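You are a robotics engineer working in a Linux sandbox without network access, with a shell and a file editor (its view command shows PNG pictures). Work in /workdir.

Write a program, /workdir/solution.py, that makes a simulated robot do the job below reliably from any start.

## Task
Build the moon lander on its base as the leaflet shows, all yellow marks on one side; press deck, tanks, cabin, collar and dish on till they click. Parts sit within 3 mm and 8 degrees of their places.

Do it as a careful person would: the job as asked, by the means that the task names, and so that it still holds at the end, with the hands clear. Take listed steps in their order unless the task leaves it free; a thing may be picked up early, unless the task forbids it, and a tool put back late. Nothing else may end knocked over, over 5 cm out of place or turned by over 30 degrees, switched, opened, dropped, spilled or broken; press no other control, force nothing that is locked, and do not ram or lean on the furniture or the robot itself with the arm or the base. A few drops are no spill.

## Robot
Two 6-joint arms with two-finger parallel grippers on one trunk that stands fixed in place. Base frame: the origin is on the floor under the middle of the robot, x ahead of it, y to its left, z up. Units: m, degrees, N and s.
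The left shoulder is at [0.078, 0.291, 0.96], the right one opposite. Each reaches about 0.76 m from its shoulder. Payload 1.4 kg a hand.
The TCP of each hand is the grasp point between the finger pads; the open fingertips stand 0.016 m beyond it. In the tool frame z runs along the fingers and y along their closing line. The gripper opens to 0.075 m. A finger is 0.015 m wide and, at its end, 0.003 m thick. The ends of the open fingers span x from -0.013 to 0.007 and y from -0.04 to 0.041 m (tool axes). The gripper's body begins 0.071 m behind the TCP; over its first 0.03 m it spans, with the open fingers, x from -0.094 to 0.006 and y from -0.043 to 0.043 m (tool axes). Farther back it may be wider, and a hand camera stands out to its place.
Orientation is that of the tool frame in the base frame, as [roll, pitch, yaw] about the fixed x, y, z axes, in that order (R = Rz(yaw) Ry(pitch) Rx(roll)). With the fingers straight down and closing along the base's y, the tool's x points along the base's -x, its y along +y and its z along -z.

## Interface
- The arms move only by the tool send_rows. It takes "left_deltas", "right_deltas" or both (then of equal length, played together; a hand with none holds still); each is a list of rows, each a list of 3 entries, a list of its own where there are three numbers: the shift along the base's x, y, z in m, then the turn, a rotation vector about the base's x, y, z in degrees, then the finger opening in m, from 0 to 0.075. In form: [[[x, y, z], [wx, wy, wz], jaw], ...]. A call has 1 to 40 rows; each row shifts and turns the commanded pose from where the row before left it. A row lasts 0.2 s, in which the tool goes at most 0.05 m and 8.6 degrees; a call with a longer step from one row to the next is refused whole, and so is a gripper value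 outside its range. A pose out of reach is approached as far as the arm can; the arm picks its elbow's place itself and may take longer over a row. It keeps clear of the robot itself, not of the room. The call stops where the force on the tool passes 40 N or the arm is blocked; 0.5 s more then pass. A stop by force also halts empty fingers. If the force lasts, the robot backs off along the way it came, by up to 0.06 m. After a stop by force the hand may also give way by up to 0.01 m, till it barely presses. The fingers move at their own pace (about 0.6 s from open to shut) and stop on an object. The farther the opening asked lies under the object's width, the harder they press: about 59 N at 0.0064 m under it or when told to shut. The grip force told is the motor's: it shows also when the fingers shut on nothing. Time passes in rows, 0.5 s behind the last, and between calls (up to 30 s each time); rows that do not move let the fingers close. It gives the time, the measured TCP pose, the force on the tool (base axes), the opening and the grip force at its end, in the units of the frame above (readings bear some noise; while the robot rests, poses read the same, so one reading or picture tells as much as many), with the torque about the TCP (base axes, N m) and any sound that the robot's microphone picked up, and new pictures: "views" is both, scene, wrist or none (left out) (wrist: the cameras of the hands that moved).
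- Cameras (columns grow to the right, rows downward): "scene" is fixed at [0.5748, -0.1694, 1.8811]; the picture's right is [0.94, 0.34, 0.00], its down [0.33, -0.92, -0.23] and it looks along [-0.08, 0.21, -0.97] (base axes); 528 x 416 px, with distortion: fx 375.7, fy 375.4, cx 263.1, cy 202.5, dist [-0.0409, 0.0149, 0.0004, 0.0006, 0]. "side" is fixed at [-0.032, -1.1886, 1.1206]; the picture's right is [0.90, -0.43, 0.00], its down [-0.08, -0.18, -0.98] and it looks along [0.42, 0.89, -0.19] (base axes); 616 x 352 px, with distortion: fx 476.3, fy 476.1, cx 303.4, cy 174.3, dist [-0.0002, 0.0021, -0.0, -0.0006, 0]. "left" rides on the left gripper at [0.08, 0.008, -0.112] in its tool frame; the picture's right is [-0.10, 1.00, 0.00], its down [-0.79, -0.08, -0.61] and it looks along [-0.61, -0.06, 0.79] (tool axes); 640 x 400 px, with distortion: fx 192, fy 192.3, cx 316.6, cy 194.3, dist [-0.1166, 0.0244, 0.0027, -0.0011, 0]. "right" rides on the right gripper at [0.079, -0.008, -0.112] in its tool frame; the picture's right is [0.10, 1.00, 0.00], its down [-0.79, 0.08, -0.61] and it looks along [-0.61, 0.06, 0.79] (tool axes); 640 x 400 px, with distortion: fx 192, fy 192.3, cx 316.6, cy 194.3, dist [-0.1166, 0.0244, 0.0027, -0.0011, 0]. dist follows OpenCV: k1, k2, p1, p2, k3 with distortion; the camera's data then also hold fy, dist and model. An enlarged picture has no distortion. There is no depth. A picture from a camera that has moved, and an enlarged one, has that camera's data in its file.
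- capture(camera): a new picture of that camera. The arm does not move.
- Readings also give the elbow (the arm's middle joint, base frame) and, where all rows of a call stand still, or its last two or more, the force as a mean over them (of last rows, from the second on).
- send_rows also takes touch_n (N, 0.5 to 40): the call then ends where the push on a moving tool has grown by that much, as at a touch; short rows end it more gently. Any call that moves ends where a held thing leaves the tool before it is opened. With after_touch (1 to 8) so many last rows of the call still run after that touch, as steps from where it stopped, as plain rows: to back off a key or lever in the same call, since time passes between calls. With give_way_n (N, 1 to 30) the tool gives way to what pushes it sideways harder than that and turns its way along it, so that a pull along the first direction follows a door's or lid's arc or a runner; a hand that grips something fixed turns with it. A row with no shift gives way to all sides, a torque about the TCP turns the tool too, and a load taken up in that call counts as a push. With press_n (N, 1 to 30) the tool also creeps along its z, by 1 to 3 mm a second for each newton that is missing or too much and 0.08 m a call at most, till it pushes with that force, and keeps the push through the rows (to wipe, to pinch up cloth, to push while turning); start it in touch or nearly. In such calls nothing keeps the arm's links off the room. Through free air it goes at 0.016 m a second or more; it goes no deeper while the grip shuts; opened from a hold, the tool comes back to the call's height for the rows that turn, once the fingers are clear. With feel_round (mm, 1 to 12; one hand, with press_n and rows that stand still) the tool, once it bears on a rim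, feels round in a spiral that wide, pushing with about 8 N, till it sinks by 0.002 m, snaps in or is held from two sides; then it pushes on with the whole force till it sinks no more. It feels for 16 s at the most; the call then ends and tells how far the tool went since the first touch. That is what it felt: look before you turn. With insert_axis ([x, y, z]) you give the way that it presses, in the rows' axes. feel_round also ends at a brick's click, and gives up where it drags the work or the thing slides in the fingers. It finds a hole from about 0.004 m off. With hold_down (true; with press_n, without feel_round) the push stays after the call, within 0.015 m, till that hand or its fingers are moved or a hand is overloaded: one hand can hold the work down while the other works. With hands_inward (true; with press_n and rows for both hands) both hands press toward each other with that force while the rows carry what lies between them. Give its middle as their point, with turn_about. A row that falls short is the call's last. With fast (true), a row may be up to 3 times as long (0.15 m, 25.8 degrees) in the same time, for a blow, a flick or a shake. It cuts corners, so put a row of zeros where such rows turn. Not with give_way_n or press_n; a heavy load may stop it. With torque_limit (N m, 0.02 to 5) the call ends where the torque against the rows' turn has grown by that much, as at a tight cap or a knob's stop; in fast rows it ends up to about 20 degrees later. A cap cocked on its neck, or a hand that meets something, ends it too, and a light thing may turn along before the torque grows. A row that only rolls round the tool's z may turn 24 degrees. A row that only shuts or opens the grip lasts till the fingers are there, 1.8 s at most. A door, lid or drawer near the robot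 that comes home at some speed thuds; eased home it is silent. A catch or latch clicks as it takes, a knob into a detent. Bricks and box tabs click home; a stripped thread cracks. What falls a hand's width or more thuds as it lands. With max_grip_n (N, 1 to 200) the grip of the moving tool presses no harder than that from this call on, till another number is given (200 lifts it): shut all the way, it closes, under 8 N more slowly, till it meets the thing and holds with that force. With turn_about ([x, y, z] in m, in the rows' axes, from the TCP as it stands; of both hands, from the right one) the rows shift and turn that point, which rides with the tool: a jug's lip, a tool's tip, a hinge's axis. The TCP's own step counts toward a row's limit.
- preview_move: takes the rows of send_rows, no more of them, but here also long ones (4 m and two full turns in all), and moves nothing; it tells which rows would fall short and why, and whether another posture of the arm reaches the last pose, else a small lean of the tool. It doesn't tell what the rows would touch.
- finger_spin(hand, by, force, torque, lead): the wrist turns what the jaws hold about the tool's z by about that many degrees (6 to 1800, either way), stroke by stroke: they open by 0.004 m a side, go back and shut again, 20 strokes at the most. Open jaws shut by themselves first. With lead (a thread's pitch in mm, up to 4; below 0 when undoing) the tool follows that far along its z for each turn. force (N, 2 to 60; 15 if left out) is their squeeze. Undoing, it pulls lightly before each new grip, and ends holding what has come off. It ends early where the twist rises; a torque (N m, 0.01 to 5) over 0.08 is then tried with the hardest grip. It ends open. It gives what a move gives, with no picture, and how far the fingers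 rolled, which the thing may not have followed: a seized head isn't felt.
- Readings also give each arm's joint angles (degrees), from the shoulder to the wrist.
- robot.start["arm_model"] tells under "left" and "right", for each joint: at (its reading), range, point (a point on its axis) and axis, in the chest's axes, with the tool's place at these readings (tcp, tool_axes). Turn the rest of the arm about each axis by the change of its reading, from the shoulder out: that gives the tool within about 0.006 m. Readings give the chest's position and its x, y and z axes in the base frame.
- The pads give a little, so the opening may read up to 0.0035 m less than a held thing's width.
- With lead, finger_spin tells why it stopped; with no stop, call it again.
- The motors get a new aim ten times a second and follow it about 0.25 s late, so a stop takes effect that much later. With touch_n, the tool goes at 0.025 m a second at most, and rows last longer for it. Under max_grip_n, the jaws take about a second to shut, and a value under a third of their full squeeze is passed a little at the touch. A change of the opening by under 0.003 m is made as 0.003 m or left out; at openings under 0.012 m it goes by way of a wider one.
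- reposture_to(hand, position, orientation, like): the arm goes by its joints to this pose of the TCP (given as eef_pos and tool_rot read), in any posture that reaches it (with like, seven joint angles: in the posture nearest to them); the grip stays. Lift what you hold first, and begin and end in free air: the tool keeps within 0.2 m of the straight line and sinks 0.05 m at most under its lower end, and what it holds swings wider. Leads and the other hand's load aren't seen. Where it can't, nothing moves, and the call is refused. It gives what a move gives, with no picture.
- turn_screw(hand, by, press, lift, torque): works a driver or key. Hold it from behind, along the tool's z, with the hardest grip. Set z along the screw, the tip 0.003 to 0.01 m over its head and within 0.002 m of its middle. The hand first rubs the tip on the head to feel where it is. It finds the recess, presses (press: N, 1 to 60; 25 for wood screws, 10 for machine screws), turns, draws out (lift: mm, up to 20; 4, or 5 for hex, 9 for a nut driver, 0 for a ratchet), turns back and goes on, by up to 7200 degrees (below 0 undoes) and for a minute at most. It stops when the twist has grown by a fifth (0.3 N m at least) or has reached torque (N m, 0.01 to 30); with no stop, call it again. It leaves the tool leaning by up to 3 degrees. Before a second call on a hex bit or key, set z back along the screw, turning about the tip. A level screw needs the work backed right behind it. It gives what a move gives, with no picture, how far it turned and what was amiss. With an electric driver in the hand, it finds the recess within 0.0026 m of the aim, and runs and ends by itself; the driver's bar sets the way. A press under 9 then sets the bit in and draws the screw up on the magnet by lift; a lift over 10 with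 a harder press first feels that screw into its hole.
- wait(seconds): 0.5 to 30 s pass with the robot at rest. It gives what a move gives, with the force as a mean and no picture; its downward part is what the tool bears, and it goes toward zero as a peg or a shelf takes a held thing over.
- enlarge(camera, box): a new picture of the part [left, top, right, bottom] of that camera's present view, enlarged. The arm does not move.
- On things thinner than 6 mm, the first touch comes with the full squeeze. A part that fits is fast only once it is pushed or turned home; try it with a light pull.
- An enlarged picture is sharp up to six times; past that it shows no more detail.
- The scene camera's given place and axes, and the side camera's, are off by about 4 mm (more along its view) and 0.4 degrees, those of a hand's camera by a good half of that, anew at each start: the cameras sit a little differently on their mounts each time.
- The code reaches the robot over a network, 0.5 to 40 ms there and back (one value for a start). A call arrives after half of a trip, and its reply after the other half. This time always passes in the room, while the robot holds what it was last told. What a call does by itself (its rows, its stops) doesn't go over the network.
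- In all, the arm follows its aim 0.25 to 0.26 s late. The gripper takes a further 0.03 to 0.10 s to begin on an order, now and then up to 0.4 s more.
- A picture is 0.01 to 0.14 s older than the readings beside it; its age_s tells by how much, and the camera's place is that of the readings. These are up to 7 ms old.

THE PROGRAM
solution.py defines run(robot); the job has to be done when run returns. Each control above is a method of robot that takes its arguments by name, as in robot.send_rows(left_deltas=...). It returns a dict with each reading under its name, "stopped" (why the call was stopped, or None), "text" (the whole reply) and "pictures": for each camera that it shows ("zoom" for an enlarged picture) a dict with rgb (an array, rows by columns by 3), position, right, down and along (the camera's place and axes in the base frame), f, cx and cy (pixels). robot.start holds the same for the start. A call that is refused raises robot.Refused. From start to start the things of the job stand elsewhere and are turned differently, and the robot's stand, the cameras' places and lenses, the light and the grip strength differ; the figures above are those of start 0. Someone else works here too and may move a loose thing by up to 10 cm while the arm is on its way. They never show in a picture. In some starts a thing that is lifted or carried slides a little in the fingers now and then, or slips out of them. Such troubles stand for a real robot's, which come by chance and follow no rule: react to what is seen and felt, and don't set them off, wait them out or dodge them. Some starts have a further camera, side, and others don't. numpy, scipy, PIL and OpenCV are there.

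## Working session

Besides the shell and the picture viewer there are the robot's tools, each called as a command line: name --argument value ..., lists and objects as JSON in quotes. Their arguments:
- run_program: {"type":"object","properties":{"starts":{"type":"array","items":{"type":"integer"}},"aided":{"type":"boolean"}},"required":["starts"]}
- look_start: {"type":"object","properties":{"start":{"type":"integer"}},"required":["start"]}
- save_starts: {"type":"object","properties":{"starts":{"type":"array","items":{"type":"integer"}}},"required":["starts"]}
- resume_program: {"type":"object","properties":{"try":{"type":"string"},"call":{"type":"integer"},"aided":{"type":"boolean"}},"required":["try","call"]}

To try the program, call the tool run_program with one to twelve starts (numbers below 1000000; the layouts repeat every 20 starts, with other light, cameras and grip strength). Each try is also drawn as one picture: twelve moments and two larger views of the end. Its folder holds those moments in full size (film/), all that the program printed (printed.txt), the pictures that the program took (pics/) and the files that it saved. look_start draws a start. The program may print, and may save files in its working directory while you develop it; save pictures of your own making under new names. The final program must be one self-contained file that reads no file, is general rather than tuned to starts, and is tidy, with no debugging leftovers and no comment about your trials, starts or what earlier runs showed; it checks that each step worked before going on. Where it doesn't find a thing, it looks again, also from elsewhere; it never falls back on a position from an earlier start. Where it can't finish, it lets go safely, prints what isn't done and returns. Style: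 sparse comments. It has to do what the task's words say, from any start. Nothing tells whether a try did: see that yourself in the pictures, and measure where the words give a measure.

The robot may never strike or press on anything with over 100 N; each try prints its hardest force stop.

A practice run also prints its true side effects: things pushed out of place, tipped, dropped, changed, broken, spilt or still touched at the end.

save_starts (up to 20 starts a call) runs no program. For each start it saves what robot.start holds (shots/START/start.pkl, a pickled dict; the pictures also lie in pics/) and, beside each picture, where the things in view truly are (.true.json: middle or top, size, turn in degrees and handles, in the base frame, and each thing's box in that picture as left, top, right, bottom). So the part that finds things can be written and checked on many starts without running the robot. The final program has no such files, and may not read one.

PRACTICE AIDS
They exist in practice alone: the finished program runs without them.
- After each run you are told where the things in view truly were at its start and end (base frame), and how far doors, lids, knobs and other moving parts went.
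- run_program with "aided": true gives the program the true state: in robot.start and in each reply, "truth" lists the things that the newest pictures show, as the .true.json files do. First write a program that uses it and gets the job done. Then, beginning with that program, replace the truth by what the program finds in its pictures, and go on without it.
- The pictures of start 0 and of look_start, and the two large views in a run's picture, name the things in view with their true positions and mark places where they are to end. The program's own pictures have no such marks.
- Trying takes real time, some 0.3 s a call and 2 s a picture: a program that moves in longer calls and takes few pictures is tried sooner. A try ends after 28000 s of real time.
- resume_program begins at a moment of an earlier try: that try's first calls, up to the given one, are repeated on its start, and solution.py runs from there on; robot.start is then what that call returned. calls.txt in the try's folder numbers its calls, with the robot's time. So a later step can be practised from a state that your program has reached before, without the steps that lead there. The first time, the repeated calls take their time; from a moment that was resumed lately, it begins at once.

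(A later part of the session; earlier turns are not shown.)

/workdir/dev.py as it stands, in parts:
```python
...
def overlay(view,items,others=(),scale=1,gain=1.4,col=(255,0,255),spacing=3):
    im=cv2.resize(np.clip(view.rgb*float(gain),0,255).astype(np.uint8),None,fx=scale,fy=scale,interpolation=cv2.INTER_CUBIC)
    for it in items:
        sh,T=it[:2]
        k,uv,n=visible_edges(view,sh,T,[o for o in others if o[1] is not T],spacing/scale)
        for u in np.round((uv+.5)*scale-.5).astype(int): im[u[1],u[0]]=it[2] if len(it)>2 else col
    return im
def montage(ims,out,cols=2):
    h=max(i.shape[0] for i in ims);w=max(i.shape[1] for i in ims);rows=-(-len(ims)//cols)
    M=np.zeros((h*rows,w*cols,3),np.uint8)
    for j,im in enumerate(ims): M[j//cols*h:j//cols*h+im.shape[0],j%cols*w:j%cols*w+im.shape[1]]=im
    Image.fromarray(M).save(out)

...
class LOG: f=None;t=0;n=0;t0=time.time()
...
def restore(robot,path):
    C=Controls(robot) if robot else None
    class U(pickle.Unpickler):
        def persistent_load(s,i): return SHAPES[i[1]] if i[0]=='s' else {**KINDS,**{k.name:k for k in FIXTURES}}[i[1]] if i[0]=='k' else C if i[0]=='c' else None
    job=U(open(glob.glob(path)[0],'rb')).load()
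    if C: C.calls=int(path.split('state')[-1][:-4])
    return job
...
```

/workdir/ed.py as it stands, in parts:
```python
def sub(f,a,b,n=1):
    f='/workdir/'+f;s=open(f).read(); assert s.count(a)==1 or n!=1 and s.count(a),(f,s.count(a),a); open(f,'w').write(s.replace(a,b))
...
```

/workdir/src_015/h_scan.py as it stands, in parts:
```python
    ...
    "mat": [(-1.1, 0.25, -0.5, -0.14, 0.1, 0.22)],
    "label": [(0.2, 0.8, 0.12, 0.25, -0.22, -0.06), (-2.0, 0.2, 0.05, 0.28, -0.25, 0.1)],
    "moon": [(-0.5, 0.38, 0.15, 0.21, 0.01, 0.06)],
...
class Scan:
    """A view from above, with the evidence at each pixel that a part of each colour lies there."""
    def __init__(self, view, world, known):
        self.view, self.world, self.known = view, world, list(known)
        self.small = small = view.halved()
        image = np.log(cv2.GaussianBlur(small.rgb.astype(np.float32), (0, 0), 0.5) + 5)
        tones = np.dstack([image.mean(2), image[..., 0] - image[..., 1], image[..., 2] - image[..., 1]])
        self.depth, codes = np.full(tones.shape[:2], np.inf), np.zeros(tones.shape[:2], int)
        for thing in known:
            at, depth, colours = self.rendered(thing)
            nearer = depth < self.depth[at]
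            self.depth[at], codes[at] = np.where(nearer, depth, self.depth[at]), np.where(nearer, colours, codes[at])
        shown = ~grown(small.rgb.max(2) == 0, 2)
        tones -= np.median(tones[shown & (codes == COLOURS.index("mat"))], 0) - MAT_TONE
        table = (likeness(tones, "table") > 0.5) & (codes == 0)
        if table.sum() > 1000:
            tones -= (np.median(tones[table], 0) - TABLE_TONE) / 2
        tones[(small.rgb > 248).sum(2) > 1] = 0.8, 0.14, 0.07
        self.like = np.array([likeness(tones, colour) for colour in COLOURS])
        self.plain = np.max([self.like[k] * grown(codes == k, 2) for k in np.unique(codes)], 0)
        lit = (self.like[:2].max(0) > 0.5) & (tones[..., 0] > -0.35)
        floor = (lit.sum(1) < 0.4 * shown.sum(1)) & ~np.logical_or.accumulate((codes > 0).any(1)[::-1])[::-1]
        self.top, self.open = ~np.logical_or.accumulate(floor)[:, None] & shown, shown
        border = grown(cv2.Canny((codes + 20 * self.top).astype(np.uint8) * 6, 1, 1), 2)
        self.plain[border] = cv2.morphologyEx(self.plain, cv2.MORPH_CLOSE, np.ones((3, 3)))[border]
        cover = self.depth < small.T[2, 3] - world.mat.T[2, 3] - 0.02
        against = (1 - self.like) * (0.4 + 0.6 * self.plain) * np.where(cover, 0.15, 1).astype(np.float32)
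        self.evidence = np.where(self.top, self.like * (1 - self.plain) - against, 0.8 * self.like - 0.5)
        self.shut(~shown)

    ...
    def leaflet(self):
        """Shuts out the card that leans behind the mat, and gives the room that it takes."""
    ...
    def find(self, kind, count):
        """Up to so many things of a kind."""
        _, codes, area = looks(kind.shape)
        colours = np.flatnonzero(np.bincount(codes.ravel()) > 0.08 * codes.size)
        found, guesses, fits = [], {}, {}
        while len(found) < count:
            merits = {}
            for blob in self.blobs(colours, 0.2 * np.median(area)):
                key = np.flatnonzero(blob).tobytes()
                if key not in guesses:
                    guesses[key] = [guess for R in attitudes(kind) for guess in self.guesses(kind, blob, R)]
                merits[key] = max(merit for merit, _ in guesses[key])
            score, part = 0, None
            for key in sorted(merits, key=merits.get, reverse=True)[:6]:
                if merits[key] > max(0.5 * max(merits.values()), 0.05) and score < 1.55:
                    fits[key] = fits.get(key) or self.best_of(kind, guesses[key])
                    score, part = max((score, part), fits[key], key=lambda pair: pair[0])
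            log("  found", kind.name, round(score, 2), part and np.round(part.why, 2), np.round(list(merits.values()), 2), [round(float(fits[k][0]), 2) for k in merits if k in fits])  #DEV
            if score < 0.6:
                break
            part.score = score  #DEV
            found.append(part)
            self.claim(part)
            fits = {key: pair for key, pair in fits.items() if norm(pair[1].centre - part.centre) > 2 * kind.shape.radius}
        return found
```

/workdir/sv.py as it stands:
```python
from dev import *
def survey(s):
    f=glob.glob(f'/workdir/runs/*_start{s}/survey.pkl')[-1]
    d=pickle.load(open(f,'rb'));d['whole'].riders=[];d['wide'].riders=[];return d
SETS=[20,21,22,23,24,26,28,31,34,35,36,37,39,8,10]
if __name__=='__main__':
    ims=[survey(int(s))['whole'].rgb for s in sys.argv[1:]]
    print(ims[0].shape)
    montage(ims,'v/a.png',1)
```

```bash
cd /workdir && cat src/c_parts.py && cat p3.py && cat ed.py
```

```text
# ---------------------------------------------------------------- the hand and its grips, in tool axes

FINGER = line((16, -4.7, 2.9, 0), (-10.6, -29.7, 7.5, 0.8), (-36, -58, 18, 3.1), (-47, -80, 22, 4), (-59, -94, 22, 4.5))
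PAD, EYE = line((-1, 0, 10), (80, 0, -112)) * MM
WIDEST = 0.075


def finger_shape(side):
    s = Shape()
    rings = [line((6.7, 0, z), (6.7, side * thick, z), (back, side * thick, z), (back, side * recess, z))[::side]
             for z, back, thick, recess in FINGER]
    for upper, lower in zip(rings[1:], rings):
        s.loft("dark", upper, lower, creases=False)
    return s.finish()


def palm_shape():
    s = Shape(5.0)
    s.block("dark", 52, 48, -88, -56, x=-44)
    s.lathe("dark", (36, -230), (36, -88), n=8, x=-44)
    return s.finish()


def camera_shape():
    s = Shape(5.0)
    s.block("dark", 44, 6, -131, -119, x=36)
    s.block("dark", 13, 21, -137, -111, x=89)
    return s.finish()


def link_shape():
    s = Shape(100.0)
    s.lathe("white", (30, -62), (65, -27), (65, 27), (30, 62), n=10)
    return s.finish()


def hand_balls():
    """Balls that fill the hand: centre, radius and the side to which each moves with the opening."""
    balls, z = [], 14.6
    while z > -52:
        back, thick = (np.interp(-z, -FINGER[:, 0], FINGER[:, k]) for k in (1, 2))
        r = thick / 2
        for x, side in itertools.product(np.linspace(back + r, 6.7 - r, int((6.7 - back) / (1.9 * r)) + 2), (-1, 1)):
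            balls.append((x, side * r, z, r, side))
        z -= 1.6 * r
    balls += [(x, y, -70, 17, 0) for x in (-82, -56, -31, -6) for y in (-33, -11, 11, 33)]
    balls += [(-90, 11 * side, -54, 7, side) for side in (-1, 1)]
    balls += [(x, 0, -125, 9, 0) for x in (0, 20, 40, 60)] + [(89, y, -124, 17, 0) for y in (-8, 8)]
    balls += [(-44, 0, -110, 34, 0), (-44, 0, -170, 56, 0)]
    balls = np.array(balls)
    return balls[:, :3] * MM, balls[:, 3] * MM, balls[:, 4]


FINGERS = {side: finger_shape(side) for side in (-1, 1)}
PALM, CAMERA, LINK = palm_shape(), camera_shape(), link_shape()
BALLS, RADII, SIDES = hand_balls()


def hand_shapes(T, opening):
    return [(shape, T @ frame(p=side * opening / 2 * EY)) for side, shape in FINGERS.items()] + [(PALM, T), (CAMERA, T)]


def hand_at(T, opening, some=slice(None)):
    """Centres of the hand's balls for tool poses T."""
    local = BALLS[some] + np.asarray(opening)[..., None, None] / 2 * SIDES[some, None] * EY
    return local @ np.swapaxes(T[..., :3, :3], -1, -2) + T[..., None, :3, 3]


@dataclass
class Grip:
    """The tool's pose in a part's axes; a firm grip is one with which the part can be fitted."""
    T: np.ndarray
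    width: float
    cost: float = 0.0
    firm: bool = True


def leaning(closing, down, lean):
    return turn(closing, -lean) @ np.stack([np.cross(closing, down), closing, down], 1)


LEANS = (-30, -20, -10, 0, 8, 16, 23, 29, 35, 40, 45, 50)
STEEP = (-135, -120, -105, -90, -75, -62, -52, -44, -37, 58, 68, 79, 90, 105, 120, 135)


def grips_from_above(width, headings, floors, leans=LEANS, cost=0.0, back=0.0):
    """Grips across the part's axis with the fingertips down to each floor; higher floors cost more."""
    grips = []
    for spin, (k, floor), lean in itertools.product(headings, enumerate(floors), leans):
        R = leaning(turn(EZ, spin) @ EY, -EZ, lean)
        tips = (line((6.7, 0, 16), (-4.7, 0, 16)) * MM - PAD) @ R[2]
        T = frame(R, turn(EZ, spin) @ [-back * MM, 0, floor * MM - tips.min()] - R @ PAD)
        grips.append(Grip(T, width * MM, cost + 0.4 * k + min(((lean - 15) / 45) ** 2, 2), abs(lean) < 60))
    return grips


def grips_around(centre, closing, down, width, leans, cost=0.0, firm=False):
    """Grips at a point, with the hand either way round."""
    grips = []
    for side, lean in itertools.product((1, -1), leans):
        R = leaning(side * unit(closing), unit(down), lean)
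        grips.append(Grip(frame(R, np.multiply(centre, MM) - R @ PAD), width * MM, cost + ((lean - 10) / 45) ** 2, firm))
    return grips


def leg_grips():
    strut = unit(ANKLE - KNEE)
    grips = grips_from_above(15.7, (0, 180), (3,))
    grips += grips_from_above(20.2, (45, 135, 225, 315), (3,), LEANS[6:], 1.5)
    grips += grips_from_above(15.7, (90, 270), (7,), LEANS[8:], 2.0, 3.4)
    grips += grips_around((0, 1, 6.9), EZ, -EY, 13.75, (0, 15, 30, 42), 0.3)
    for (share, width), roll in itertools.product(((0.3, 5.9), (0.68, 4.1)), (0, 20, -20, 60, 120, 180, -60, -90, 90)):
        down = turn(strut, roll) @ -EY
        grips += grips_around(KNEE + share * (ANKLE - KNEE) - 1.5 * down, np.cross(down, strut), down, width,
                              (-15, 5, 25, 40) if abs(roll) <= 20 else (5, 30), 0.5 * (roll != 0))
    return grips


def wing_grips():
    grips = grips_from_above(17.8, (0, 180), (3,))
    grips += grips_from_above(21.8, (45, 135, 225, 315), (5,), LEANS[6:], 1.5, 2.5)
    grips += grips_from_above(15.8, (90, 270), (6,), LEANS[7:], 1.0, 3.5)
    for side in (-1, 1):
        grips += grips_around((36, -13 * side, 1), EZ, (-0.4, side, 0), 2, (-15, 10), 1.5, True)
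    return grips


# ---------------------------------------------------------------- parts and their places

@dataclass(eq=False)
class Kind:
    """A sort of part: the ways round it fits, what carries it, its seats there and the height of their peg."""
    name: str
    shape: Shape
    ways: int
    carrier: str
    seats: list
    peg: float
    clicks: bool
    grips: list
    rests: list = field(default_factory=lambda: [np.eye(3)])

    @property
    def round(self):
        return self.ways > 2

    @property
    def spins(self):
        return frame(turn(EZ, np.arange(self.ways) * 360 / self.ways))


def seat(z, out=0, spin=0):
    return frame(turn(EZ, spin)) @ frame(p=np.array([out, 0, z]) * MM)


def tank_kind(colour, spin):
    grips = grips_from_above(26.1, (0,), (4, 9, 13)) + grips_from_above(26.1, (0,), (5,), STEEP)
    grips += grips_around((0, 0, 14), EZ, EX, 28, (0,), 1.5)
    return Kind(colour + " tank", tank_shape(colour), 24, "deck", [seat(11.9, 40, spin + a) for a in (0, 180)],
                8 * MM, True, grips, [np.eye(3), turn(EY, 93)])


MAT, BASE, RACK = mat_shape(), base_shape(), rack_shape()
KINDS = {kind.name: kind for kind in (
    Kind("rover", rover_shape(), 2, "base", [frame(turn(EZ, 90), (-0.077, 0, 0.016))], 5.4 * MM, False,
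         grips_from_above(34, (90,), (4, 7)) + grips_from_above(16, (0,), (10.5,), cost=0.7)),
    Kind("bell", bell_shape(), 24, "base", [seat(24)], 49.7 * MM, False, grips_from_above(30.2, (0,), (24,))),
    Kind("deck", deck_shape(), 1, "base", [seat(58.3)], 15.4 * MM, True,
         grips_from_above(33.8, (0, 90, 180, 270), (22,))
         + grips_from_above(43.6, (45, 135, 225, 315), (22,), LEANS[5:], 2.0)),
    Kind("leg", leg_shape(), 1, "deck", [seat(12.1, 52, a) for a in (45, 135, 225, 315)], 9.6 * MM, False,
         leg_grips(), [turn(EX, 91.5), np.eye(3)]),
    tank_kind("white", 0),
    tank_kind("orange", 90),
    Kind("cabin", cabin_shape(), 1, "deck", [seat(41.75)], 9.25 * MM, True,
         grips_from_above(54.2, [a for a in range(0, 360, 30) if a % 180], (8, 14), LEANS[2:])),
    Kind("wing", wing_shape(), 1, "cabin", [seat(4.76, 41.05, a) for a in (90, 270)], 11.2 * MM, False,
         wing_grips()),
    Kind("collar", collar_shape(), 24, "cabin", [seat(40)], 6.85 * MM, True, grips_from_above(28.2, (0,), (2.5,), LEANS + STEEP)),
    Kind("dish", dish_shape(), 24, "collar", [seat(13.15)], 8.05 * MM, True, grips_from_above(38, (0,), (11,), LEANS + STEEP),
         [np.eye(3), turn(EY, 61)]))}
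FIXTURES = Kind("base", BASE, 1, "", [], 0, False, []), Kind("rack", RACK, 2, "", [], 0, False, [])
STEPS = (("rover", "bell"), ("deck",), ("leg",), ("white tank", "orange tank"), ("cabin",), ("wing",), ("collar",),
         ("dish",))
from sv import *
class R_: pass
def found_world(s):
    w=true_world(s);M=survey(s)['mat'];w2=World(Thing(MAT,M),Thing(BASE,M@frame(p=[.03,0,0])),Thing(RACK,M@frame(p=[.115,-.27,0])))
    w2.clutter=[box_thing((0,-.3,0),(.01,.25,.25),M@frame(turn(EY,35),[.2,0,-.009]))]
    w2.parts=[Thing(KINDS[n].shape,T,KINDS[n]) for n,T in pickle.load(open(f'v/parts{s}.pkl','rb'))];return w2
def sim(s,only=None):
    w=found_world(s);r=R_();r.start=pickle.load(open(f'shots/{s%20}/start.pkl','rb'));arms=[Arm(r,h) for h in HANDS];out=[]
    for step in STEPS:
        for part in sorted(w.loose(step),key=lambda p:-p.centre[2]):
            t0=time.process_time();holder=None;txt=[];seat=None;tl=angle(part.T[:3,2],EZ)
            if not only or part.kind.name in only:
              P=Plan(w,arms,part,[])
              for n in range(8):
                m=P.next_move(holder)
                if m is None: txt.append(f'NONE@{part.centre.round(2)}');break
                T=m.T@m.grip.T;lean=angle(T[:3,2],-EZ)
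                txt.append(f"{m.verb[0]}{m.arm.name[0].upper()}"+(f"{m.cost:.0f}" if n==0 or m.verb=='fit' else '')+(f"/{lean:.0f}" if m.verb=='fit' else ''))
                if m.verb=='fit': seat=m.seat;break
                part.T=m.T
                if m.verb=='set down': holder=None
                else: holder=m.arm;holder.grip=m.grip
              if len(txt)!=2 or m is None or m.cost>2: out.append(f"{part.kind.name[:2]}{tl:.0f}:{'-'.join(txt)}"+(f"({time.process_time()-t0:.0f}s)" if time.process_time()-t0>4 else ''))
            S=w.seats(part.kind);seat=list(S)[0] if seat is None else seat;part.T=S[seat];part.seat=seat
    print(s,w.base.T[:2,3].round(2),' '.join(out),flush=True)
if __name__=='__main__':
  for s in eval(sys.argv[1]): sim(s,sys.argv[2:])
def sub(f,a,b,n=1):
    f='/workdir/'+f;s=open(f).read(); assert s.count(a)==1 or n!=1 and s.count(a),(f,s.count(a),a); open(f,'w').write(s.replace(a,b))
def func(f,name,new):
    """replace def/method `name` (up to the next def/class/decorator at the same or lower indent)"""
    import re
    f='/workdir/'+f;s=open(f).read();ms=list(re.finditer(rf'^( *)def {name}\(',s,re.M));assert len(ms)==1,(name,len(ms));m=ms[0];k=len(m[1])
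    e=re.compile(rf'\n+(?= {{0,{k}}}[^ \n)])').search(s,m.end());end=e.start() if e else len(s.rstrip('\n'))
    open(f,'w').write(s[:m.start()]+new.strip('\n')+s[end:])
```

```bash
cd /workdir && cat src/c_models.py | sed -n 1,144p; cat sv.py
```

```text
# ---------------------------------------------------------------- the kit, in mm
# A part's origin is the mouth of its socket, z points up and its yellow mark faces -x.

def line(*points):
    return np.array(points, float)


def mat_shape():
    s = Shape(3.0)
    s.block("mat", 160, 400, -2, 0)
    s.block("wood", 160, 400, -9, -2)
    for y in range(-380, 381, 20):
        y += (-0.15, 0.16, -0.31, 0, 0.31)[y // 20 % 5]
        s.mark(line((-140, y, 0), (140, y, 0)), EZ, kind=Shape.RIDGE, closed=False)
    for x in range(-140, 141, 20):
        s.mark(line((x, -380, 0), (x, 380, 0)), EZ, kind=Shape.RIDGE, closed=False)
    s.mark(rect(6.7, 57.4, 0, -149.6, 323.2), EZ, "label")
    return s.finish()


def base_shape():
    s = Shape(1.5)
    s.block("dark", 97.4, 94.8, 0, 12.5, x=-6.4)
    s.block("moon", 89.5, 91.8, 12.5, 15.3, x=-0.7)
    s.lathe("dark", (13, 15.3), (13, 23.6))
    s.lathe("dark", (8.95, 23.6), (8.95, 55.9), (8, 57.8))
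    s.block("dark", 4, 6, 57.8, 73.7, chamfer=1.1)
    s.block("dark", 3, 6, 15.3, 21.4, x=-77, chamfer=0.9)
    s.mark(rect(5.1, 35.2, 12.6, -97.1), EZ, "yellow")
    return s.finish()


def rack_shape():
    s = Shape(1.5)
    s.block("wood", 9.9, 89.9, 0, 53.8)
    for y in (-72, -24, 24, 72):
        s.block("wood", 2.8, 2.8, 53.8, 60, y=y, chamfer=0.7)
    return s.finish()


def bell_shape():
    s = Shape()
    s.lathe("dark", (25.1, 0), (24.7, 5.3))
    s.lathe("dark", (23.5, 5.3), (22, 11))
    s.lathe("dark", (20.8, 11), (15.1, 24))
    s.lathe("chrome", (15.1, 24), (15.1, 33.7))
    s.mark(ring(9.45, 33.7), EZ)
    return s.finish()


def tank_shape(colour):
    s = Shape()
    s.lathe(colour, (10.9, 0), (12.75, 2.5), (13.08, 3.3), (13.08, 20.5), (12.57, 22), (10.74, 25), (7.77, 27), (3, 28))
    s.band("chrome", 13.08, 10.8, 13.9)
    s.mark(ring(4.3, 0), -EZ)
    return s.finish()


def collar_shape():
    s = Shape()
    s.lathe("copper", (14.1, 0), (14.1, 13.15))
    s.lathe("chrome", (3, 13.15), (3, 19.9), (2.04, 21.2), n=16)
    s.band("dark", 14.1, 3.86, 5.82)
    s.mark(ring(4.3, 0), -EZ, "dark")
    return s.finish()


def dish_shape():
    s = Shape()
    s.lathe("chrome", (10, 0), (10, 12))
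    s.lathe("white", (10, 12), (18.5, 15.6), (19.1, 25.1))
    s.mark(ring(17.5, 25.1), EZ)
    return s.finish()


def rover_shape():
    s = Shape()
    s.block("white", 17, 8, 0, 17.7)
    for x, side in itertools.product((-11, 0, 11), (-1, 1)):
        s.rod("dark", 4.5, (x, side * 8, 4.66), (x, side * 11.05, 4.66), 16)
    s.mark(rect(14.1, 6.6, 18.35), EZ, "red")
    return s.finish()


KNEE, ANKLE = np.array([19.15, 0, 4.75]), np.array([38.05, 0, -50])


def leg_shape():
    s = Shape()
    s.block("chrome", 7.85, 7.85, 0, 13.75, cut=1.37)
    s.mark(rect(3.5, 3.5, 13.75), EZ)
    s.mark(rect(3.5, 3.5, 0), -EZ)
    middle = KNEE + 0.52 * (ANKLE - KNEE)
    s.rod("chrome", 2.2, (7, 0, 6.5), KNEE)
    s.rod("gold", 2.96, KNEE, middle)
    s.rod("chrome", 2.03, middle, ANKLE)
    s.lathe("gold", (7.95, -54), (10, -51.1), (10, -50.3), x=ANKLE[0])
    return s.finish()


def wing_shape():
    s = Shape()
    s.block("chrome", 7.9, 8.9, 0, 13.75, cut=1.46)
    s.mark(rect(3.4, 3.4, 13.75), EZ)
    s.block("chrome", 5.1, 2.86, 0, 2.7, x=13)
    s.block("blue", 31, 21.95, 0, 2, x=49.1)
    for x in np.linspace(18.1, 80.1, 7)[1:-1]:
        s.mark(line((x, -21.95, 2), (x, 21.95, 2)), EZ, kind=Shape.RIDGE, closed=False)
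    for y in (-11, 0, 11):
        s.mark(line((18.1, y, 2), (80.1, y, 2)), EZ, kind=Shape.RIDGE, closed=False)
    return s.finish()


def deck_shape():
    s = Shape()
    corner = 1 / np.cos(np.pi / 8)
    s.lathe("gold", (61.8 * corner, 0), (61.8 * corner, 10.2), n=8, phase=0.5)
    s.lathe("grey", (61.3 * corner, 10.2), (61.3 * corner, 12.1), n=8, phase=0.5)
    s.block("dark", 16.9, 16.9, 12.1, 41.75, cut=3)
    s.block("dark", 4, 7, 41.75, 51, chamfer=1.2)
    for k, colour in enumerate(("white", "orange") * 2):
        x, y, _ = turn(EZ, 90 * k) @ [40, 0, 0]
        s.lathe(colour, (4, 12.1), (4, 18.7), (2.77, 19.9), n=16, x=x, y=y)
        s.mark(ring(8.9, 12.2, 24, x, y), EZ, colour)
        s.block("chrome", 3.03, 3.03, 12.1, 21.7, x=52, chamfer=0.9, spin=45 + 90 * k)
    s.mark(rect(2.9, 15.9, 12.2, -58), EZ, "yellow")
    return s.finish()


def cabin_shape():
    s = Shape()
    corner = 1 / np.cos(np.pi / 12)
    s.lathe("cream", (27.1 * corner, 0), (27.1 * corner, 23.9), (17.07 * corner, 40), n=12, phase=0.5)
    s.lathe("cream", (4.1, 40), (4.1, 45.3), (2.8, 46.85), n=16)
    s.block("dark", 6.9, 56, 0, 4.76)
    for y in (-41.05, 41.05):
        s.block("dark", 3, 3, 4.76, 16, y=y, chamfer=0.9)
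    window = line((-24.9, -4, 27.7), (-24.9, 4, 27.7), (-20.2, 4, 35.3), (-20.2, -4, 35.3))
    for a in (-30, 0, 30):
        s.mark(spun(window, a), spun(line(-0.85, 0, 0.53), a), "dark")
    s.mark(line((-27.3, -6, 2.2), (-27.3, 6, 2.2), (-27.3, 6, 20.3), (-27.3, -6, 20.3)), -EX, "yellow")
    return s.finish()
from dev import *
def survey(s):
    f=glob.glob(f'/workdir/runs/*_start{s}/survey.pkl')[-1]
    d=pickle.load(open(f,'rb'));d['whole'].riders=[];d['wide'].riders=[];return d
SETS=[20,21,22,23,24,26,28,31,34,35,36,37,39,8,10]
if __name__=='__main__':
    ims=[survey(int(s))['whole'].rgb for s in sys.argv[1:]]
    print(ims[0].shape)
    montage(ims,'v/a.png',1)
```

View /workdir/start0/pics/000_left.png

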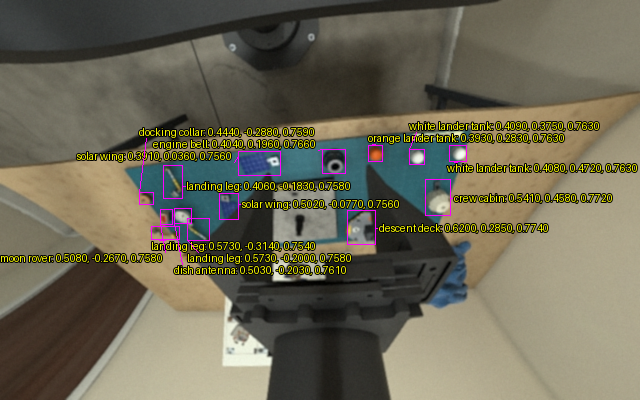

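```bash
cd /workdir && ls runs/016_start27/dbg/survey* && python -c "
from PIL import Image
im=Image.open('runs/016_start27/dbg/survey6.jpg');print(im.size);im.resize((1450,675)).save('v/a.png')"
```

```text
runs/016_start27/dbg/survey253.jpg
runs/016_start27/dbg/survey253.pkl
runs/016_start27/dbg/survey6.jpg
runs/016_start27/dbg/survey6.pkl
(1933, 900)
```

View /workdir/v/a.png

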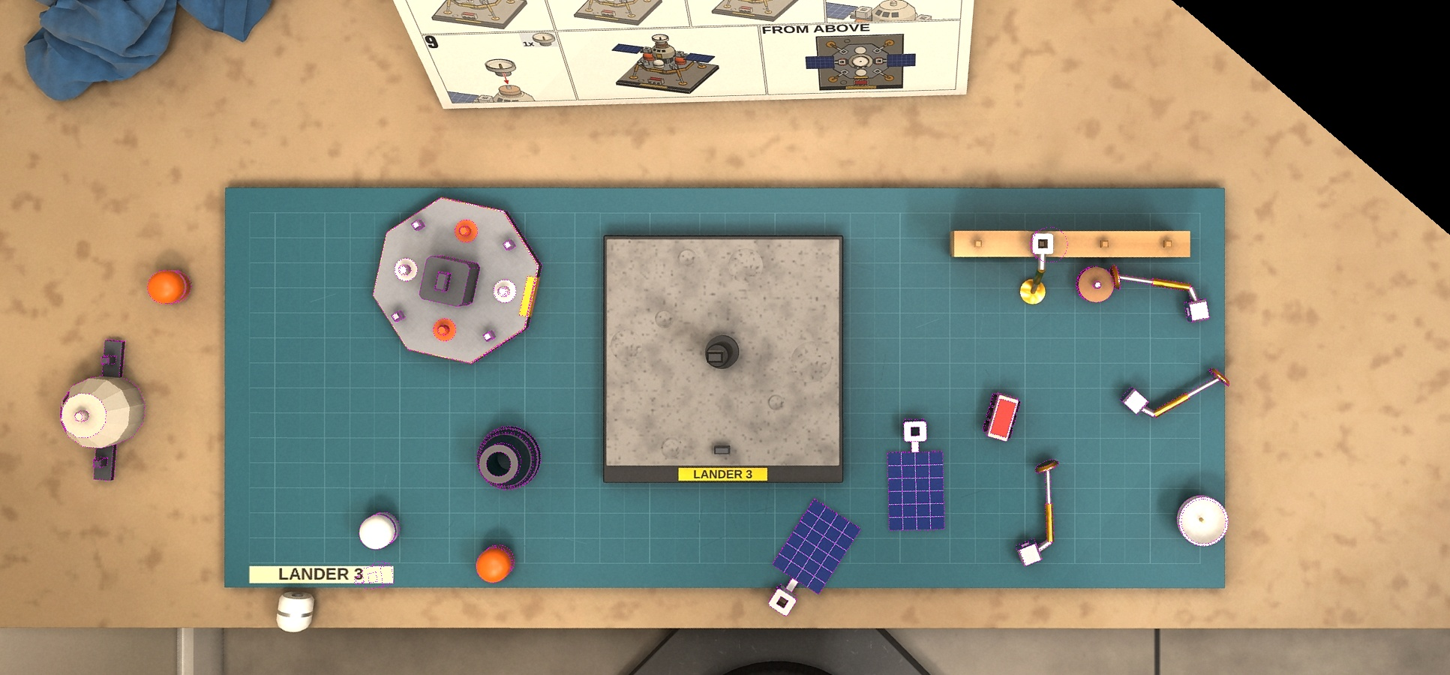

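```bash
cd /workdir && cat > dd.py <<'E'
from dev import *
def load_survey(path):
    whole=restore(None,f'/workdir/runs/{path}');whole.riders=[];return whole
def world_for(path):
    d=glob.glob(f'/workdir/runs/{path}')[0].rsplit('/',1)[0]
    f=sorted(glob.glob(d+'/state*.pkl'),key=lambda s:int(s.split('state')[-1][:-4]))[0]
    return restore(None,f).world
if __name__=='__main__':
    whole=load_survey(sys.argv[1]);w=world_for(sys.argv[1]);LOG.f=sys.stdout
    scan=Scan(whole,w,w.fixtures);scan.leaflet();parts=[]
    for n in SEARCH_ORDER: parts+=scan.find(KINDS[n],len(KINDS[n].seats))
    s2=Scan(whole,w,w.fixtures)
    ev=np.clip(s2.evidence[COLOURS.index('white')]*127+128,0,255).astype(np.uint8)
    im=np.dstack([ev,s2.top*128,s2.plain*255]).astype(np.uint8)
    montage([cv2.resize(overlay(whole,[(p.shape,p.T) for p in parts],gain=1.1),None,fx=.5,fy=.5),im],'v/a.png',1)
E
python dd.py '016_start27/dbg/survey6.pkl' | grep -v 'fit#'
```

```text
   0.0   found deck 1.64 [0.75 0.88 0.  ] [ 1.09 -0.07] [1.64]
   0.0   found cabin 1.56 [0.69 0.87 0.  ] [ 0.94 -0.19] [1.56]
   0.0   found wing 1.84 [0.85 0.99 0.  ] [0.58 0.25 0.23 0.09 1.27 0.21 0.4  1.11 0.27 0.26] [1.84]
   0.0   found wing 1.73 [0.83 0.9  0.  ] [0.58 0.25 0.23 0.09 0.21 0.4  1.11 0.27 0.26] [1.73]
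   0.0   found bell 1.46 [0.71 0.76 0.  ] [ 0.23  0.19  0.26 -0.03  0.85  0.24  0.03 -0.03] [1.46]
   0.0   found dish 1.73 [0.75 0.98 0.  ] [-0.15 -0.12  0.45  0.22  0.24  0.24  0.22  1.08  0.74  0.29  0.34] [1.73]
   0.0   found orange tank 1.66 [0.77 0.88 0.  ] [-0.24 -0.32  0.09  0.06  0.84 -0.29 -0.46 -0.28 -0.23 -0.46 -0.09 -0.31  0.81 -0.19] [1.66]
   0.0   found orange tank 1.54 [0.77 0.76 0.  ] [-0.24 -0.32  0.09  0.06 -0.29 -0.46 -0.28 -0.23 -0.46 -0.09 -0.31  0.81 -0.19] [1.54]
   0.0   found white tank 1.78 [0.83 0.95 0.  ] [-0.2  -0.25  0.57  0.16  0.25 -0.22  0.25  0.14 -0.29  0.93  0.25  0.38] [1.78]
   0.0   found white tank 0.69 [0.36 0.32 0.  ] [-0.2  -0.25  0.57  0.16  0.25 -0.22  0.25  0.14 -0.29  0.25  0.38] [0.69, 0.49]
   0.0   found rover 1.62 [0.79 0.83 0.  ] [-0.04  0.28  0.39  0.43  0.64  0.41  0.34] [1.62]
   0.0   found collar 1.37 [0.86 0.59 0.08] [-0.08 -0.11  0.89 -0.01 -0.16 -0.36 -0.15 -0.37 -0.16 -0.2 ] [1.37]
   0.0   found leg 1.53 [0.68 0.85 0.  ] [-0.08 -0.03  0.73  0.42  0.71  0.82  0.31] [1.27, 0.79, 1.49, 1.53]
   0.0   found leg 1.49 [0.7  0.79 0.  ] [-0.08 -0.03  0.73  0.42  0.71  0.31] [1.27, 0.79, 1.49]
   0.0   found leg 1.27 [0.66 0.61 0.  ] [-0.08 -0.03  0.73  0.42  0.31] [1.27, 0.79]
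   0.0   found leg 0.8 [0.38 0.49 0.08] [-0.08 -0.03  0.42  0.42  0.31] [0.49, 0.79, 0.8]
```

View /workdir/v/a.png

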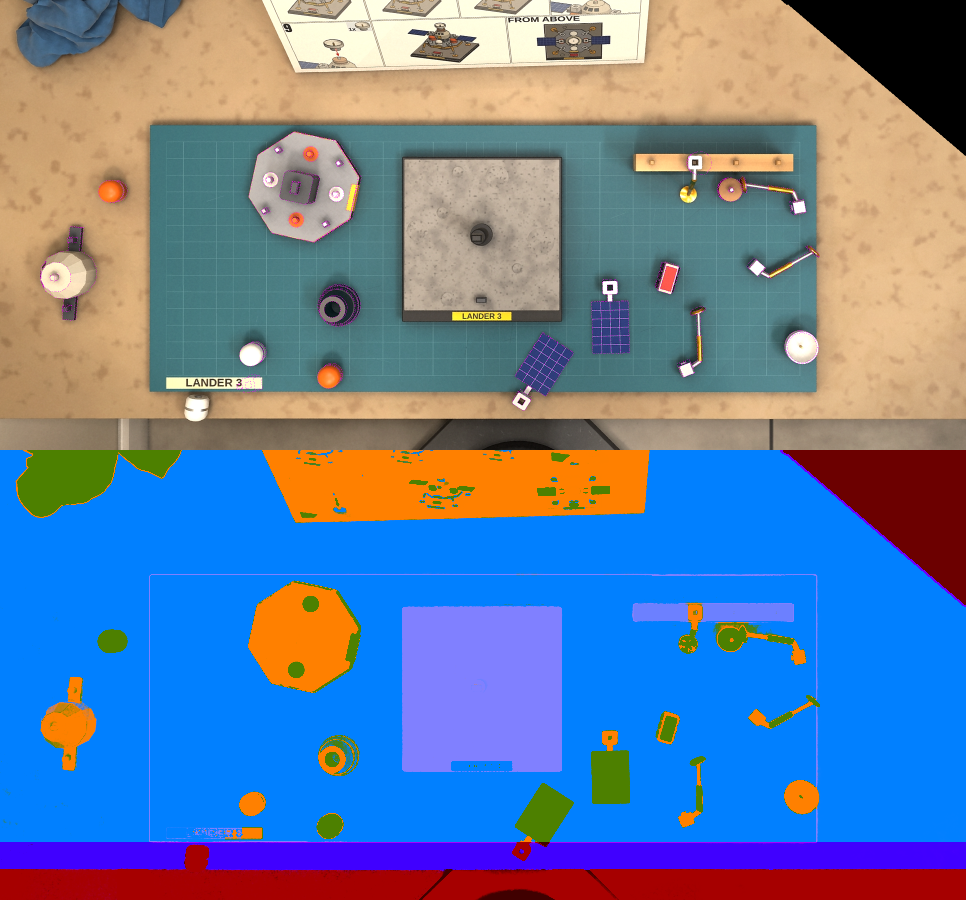

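```bash
cd /workdir && cat dall.sh ds.py | head -40; cat > /tmp/e.py <<'E'
import sys;sys.path.insert(0,'/workdir')
from ed import *
sub('src/h_scan.py','''"label": [(0.2, 0.8, 0.12, 0.25, -0.22, -0.06), (-2.0, 0.2, 0.05, 0.28, -0.25, 0.1)],''','''"label": [(0.2, 0.8, 0.1, 0.25, -0.22, 0.08), (-2.0, 0.2, 0.05, 0.28, -0.25, 0.1)],''')
sub('src/h_scan.py','''        self.top, self.open =''','''        floor = np.convolve(floor, np.ones(9), "same") > 6
        self.top, self.open =''')
sub('src/h_scan.py','if score < 0.6:','if score < 0.85:')
E
python /tmp/e.py; python dd.py '016_start27/dbg/survey6.pkl' | grep -v 'fit#' | cut -c1-60 | tail -9
```

```text
(python ds.py 34 20 21 22 23 24 26 28 > o1.txt 2>&1 & python ds.py 31 35 36 37 39 8 10 > o2.txt 2>&1; wait); cat o1.txt o2.txt
from sv import *
from tr import truth
import dev
dev.LOG.f=sys.stdout if os.environ.get('V') else None;dev.LOG.fits=0
ORDER=['deck','cabin','wing','bell','dish','orange tank','white tank','rover','collar','leg']
def detect(s):
    d=survey(s);whole,mat=d['whole'],d['mat']
    w=World(Thing(MAT,mat),None,None);t0=time.time()
    whole.T=fit([Sight(whole,MAT,[],mat)],whole.T,spread(6,.4)).T
    S=Scan(whole,w,w.fixtures);S.leaflet()
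    w.base,w.rack=(Thing(k.shape,S.find(k,1)[0].T) for k in FIXTURES)
    S=Scan(whole,w,w.fixtures);w.clutter=S.leaflet();tt=[time.time()-t0]
    if os.environ.get('V'): print('   base',np.round(between(mat@frame(p=[.03,0,0]),w.base.T)*[1e3,1e3,1e3,57,57,57],1),'rack',np.round(between(mat@frame(p=[.115,-.27,0]),w.rack.T)*[1e3,1e3,1e3,57,57,57],1),'leaflet',[(np.round(c.T[:3,3]-mat[:3,3],3),round(heading(c.T)),round(c.shape.high[1]*2,2)) for c in w.clutter])
    ev=np.clip(S.evidence.max(0)*127+127,0,255).astype(np.uint8);Image.fromarray(ev).save('v/ev.png')
    for n in ORDER:
        t0=time.time();w.parts+=S.find(KINDS[n],len(KINDS[n].seats));tt.append(time.time()-t0)
    print(s,'n',len(w.parts),'time',round(sum(tt)),[(p.kind.name,round(float(p.score),2),round(float(p.why[0]),2)) for p in w.parts if p.score<1.15])
    return whole,w
if __name__=='__main__':
  ims=[]
  for s in map(int,sys.argv[1:]):
    whole,w=detect(s);shift=np.median([min((p.centre-t['centre'] for p in w.parts if p.kind.name==TRUE[t['name']]),key=norm,default=np.zeros(3)) for t in truth(s%20)],0);shift[2]=w.mat.T[2,3]-.749
    for t in truth(s%20):
        c=np.array(t['centre'])+shift;k=TRUE[t['name']];P=[p for p in w.parts if p.kind.name==k]
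        if not P: print('   MISSING',k);continue
        p=min(P,key=lambda p:norm(p.centre-c));e=(p.centre-c)/MM;tilt=angle(p.T[:3,2],EZ)
        bad=norm(e[:2])>5 or abs(e[2])>3 or abs(tilt-t['tilt'])>4 or (k in('deck','cabin','wing') and abs((heading(p.T)-heading(true_part(t).T)+180)%360-180)>5)
        if bad or os.environ.get('V'): print('  ','BAD' if bad else '',k,np.round(e,1),'tilt',round(tilt),t['tilt'],'up',np.round(p.T[2,:3],2),np.round(p.why,2))
    pickle.dump([(p.kind.name,p.T) for p in w.parts],open(f'v/parts{s}.pkl','wb'))
    ims.append(overlay(whole,[(p.shape,p.T) for p in w.parts],[(t.shape,t.T,0) for t in (w.rack,w.base)],gain=1.1)[150:880])
  montage(ims[:3],'v/a.png',1)
   0.0   found orange tank 1.54 [0.77 0.76 0.  ] [-0.24 -0.3
   0.0   found white tank 1.65 [0.79 0.93 0.06] [-0.2  -0.25
   0.0   found white tank 1.78 [0.83 0.95 0.  ] [-0.2  -0.25
   0.0   found rover 1.62 [0.79 0.83 0.  ] [-0.04  0.47  0.2
   0.0   found collar 1.37 [0.86 0.59 0.08] [-0.08 -0.11  0.
   0.0   found leg 1.53 [0.68 0.85 0.  ] [-0.08 -0.03  0.71 
   0.0   found leg 1.51 [0.86 0.65 0.  ] [-0.08 -0.03  0.71 
   0.0   found leg 1.49 [0.7  0.79 0.  ] [-0.08 -0.03  0.73 
   0.0   found leg 1.27 [0.66 0.61 0.  ] [-0.08 -0.03  0.73 
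```

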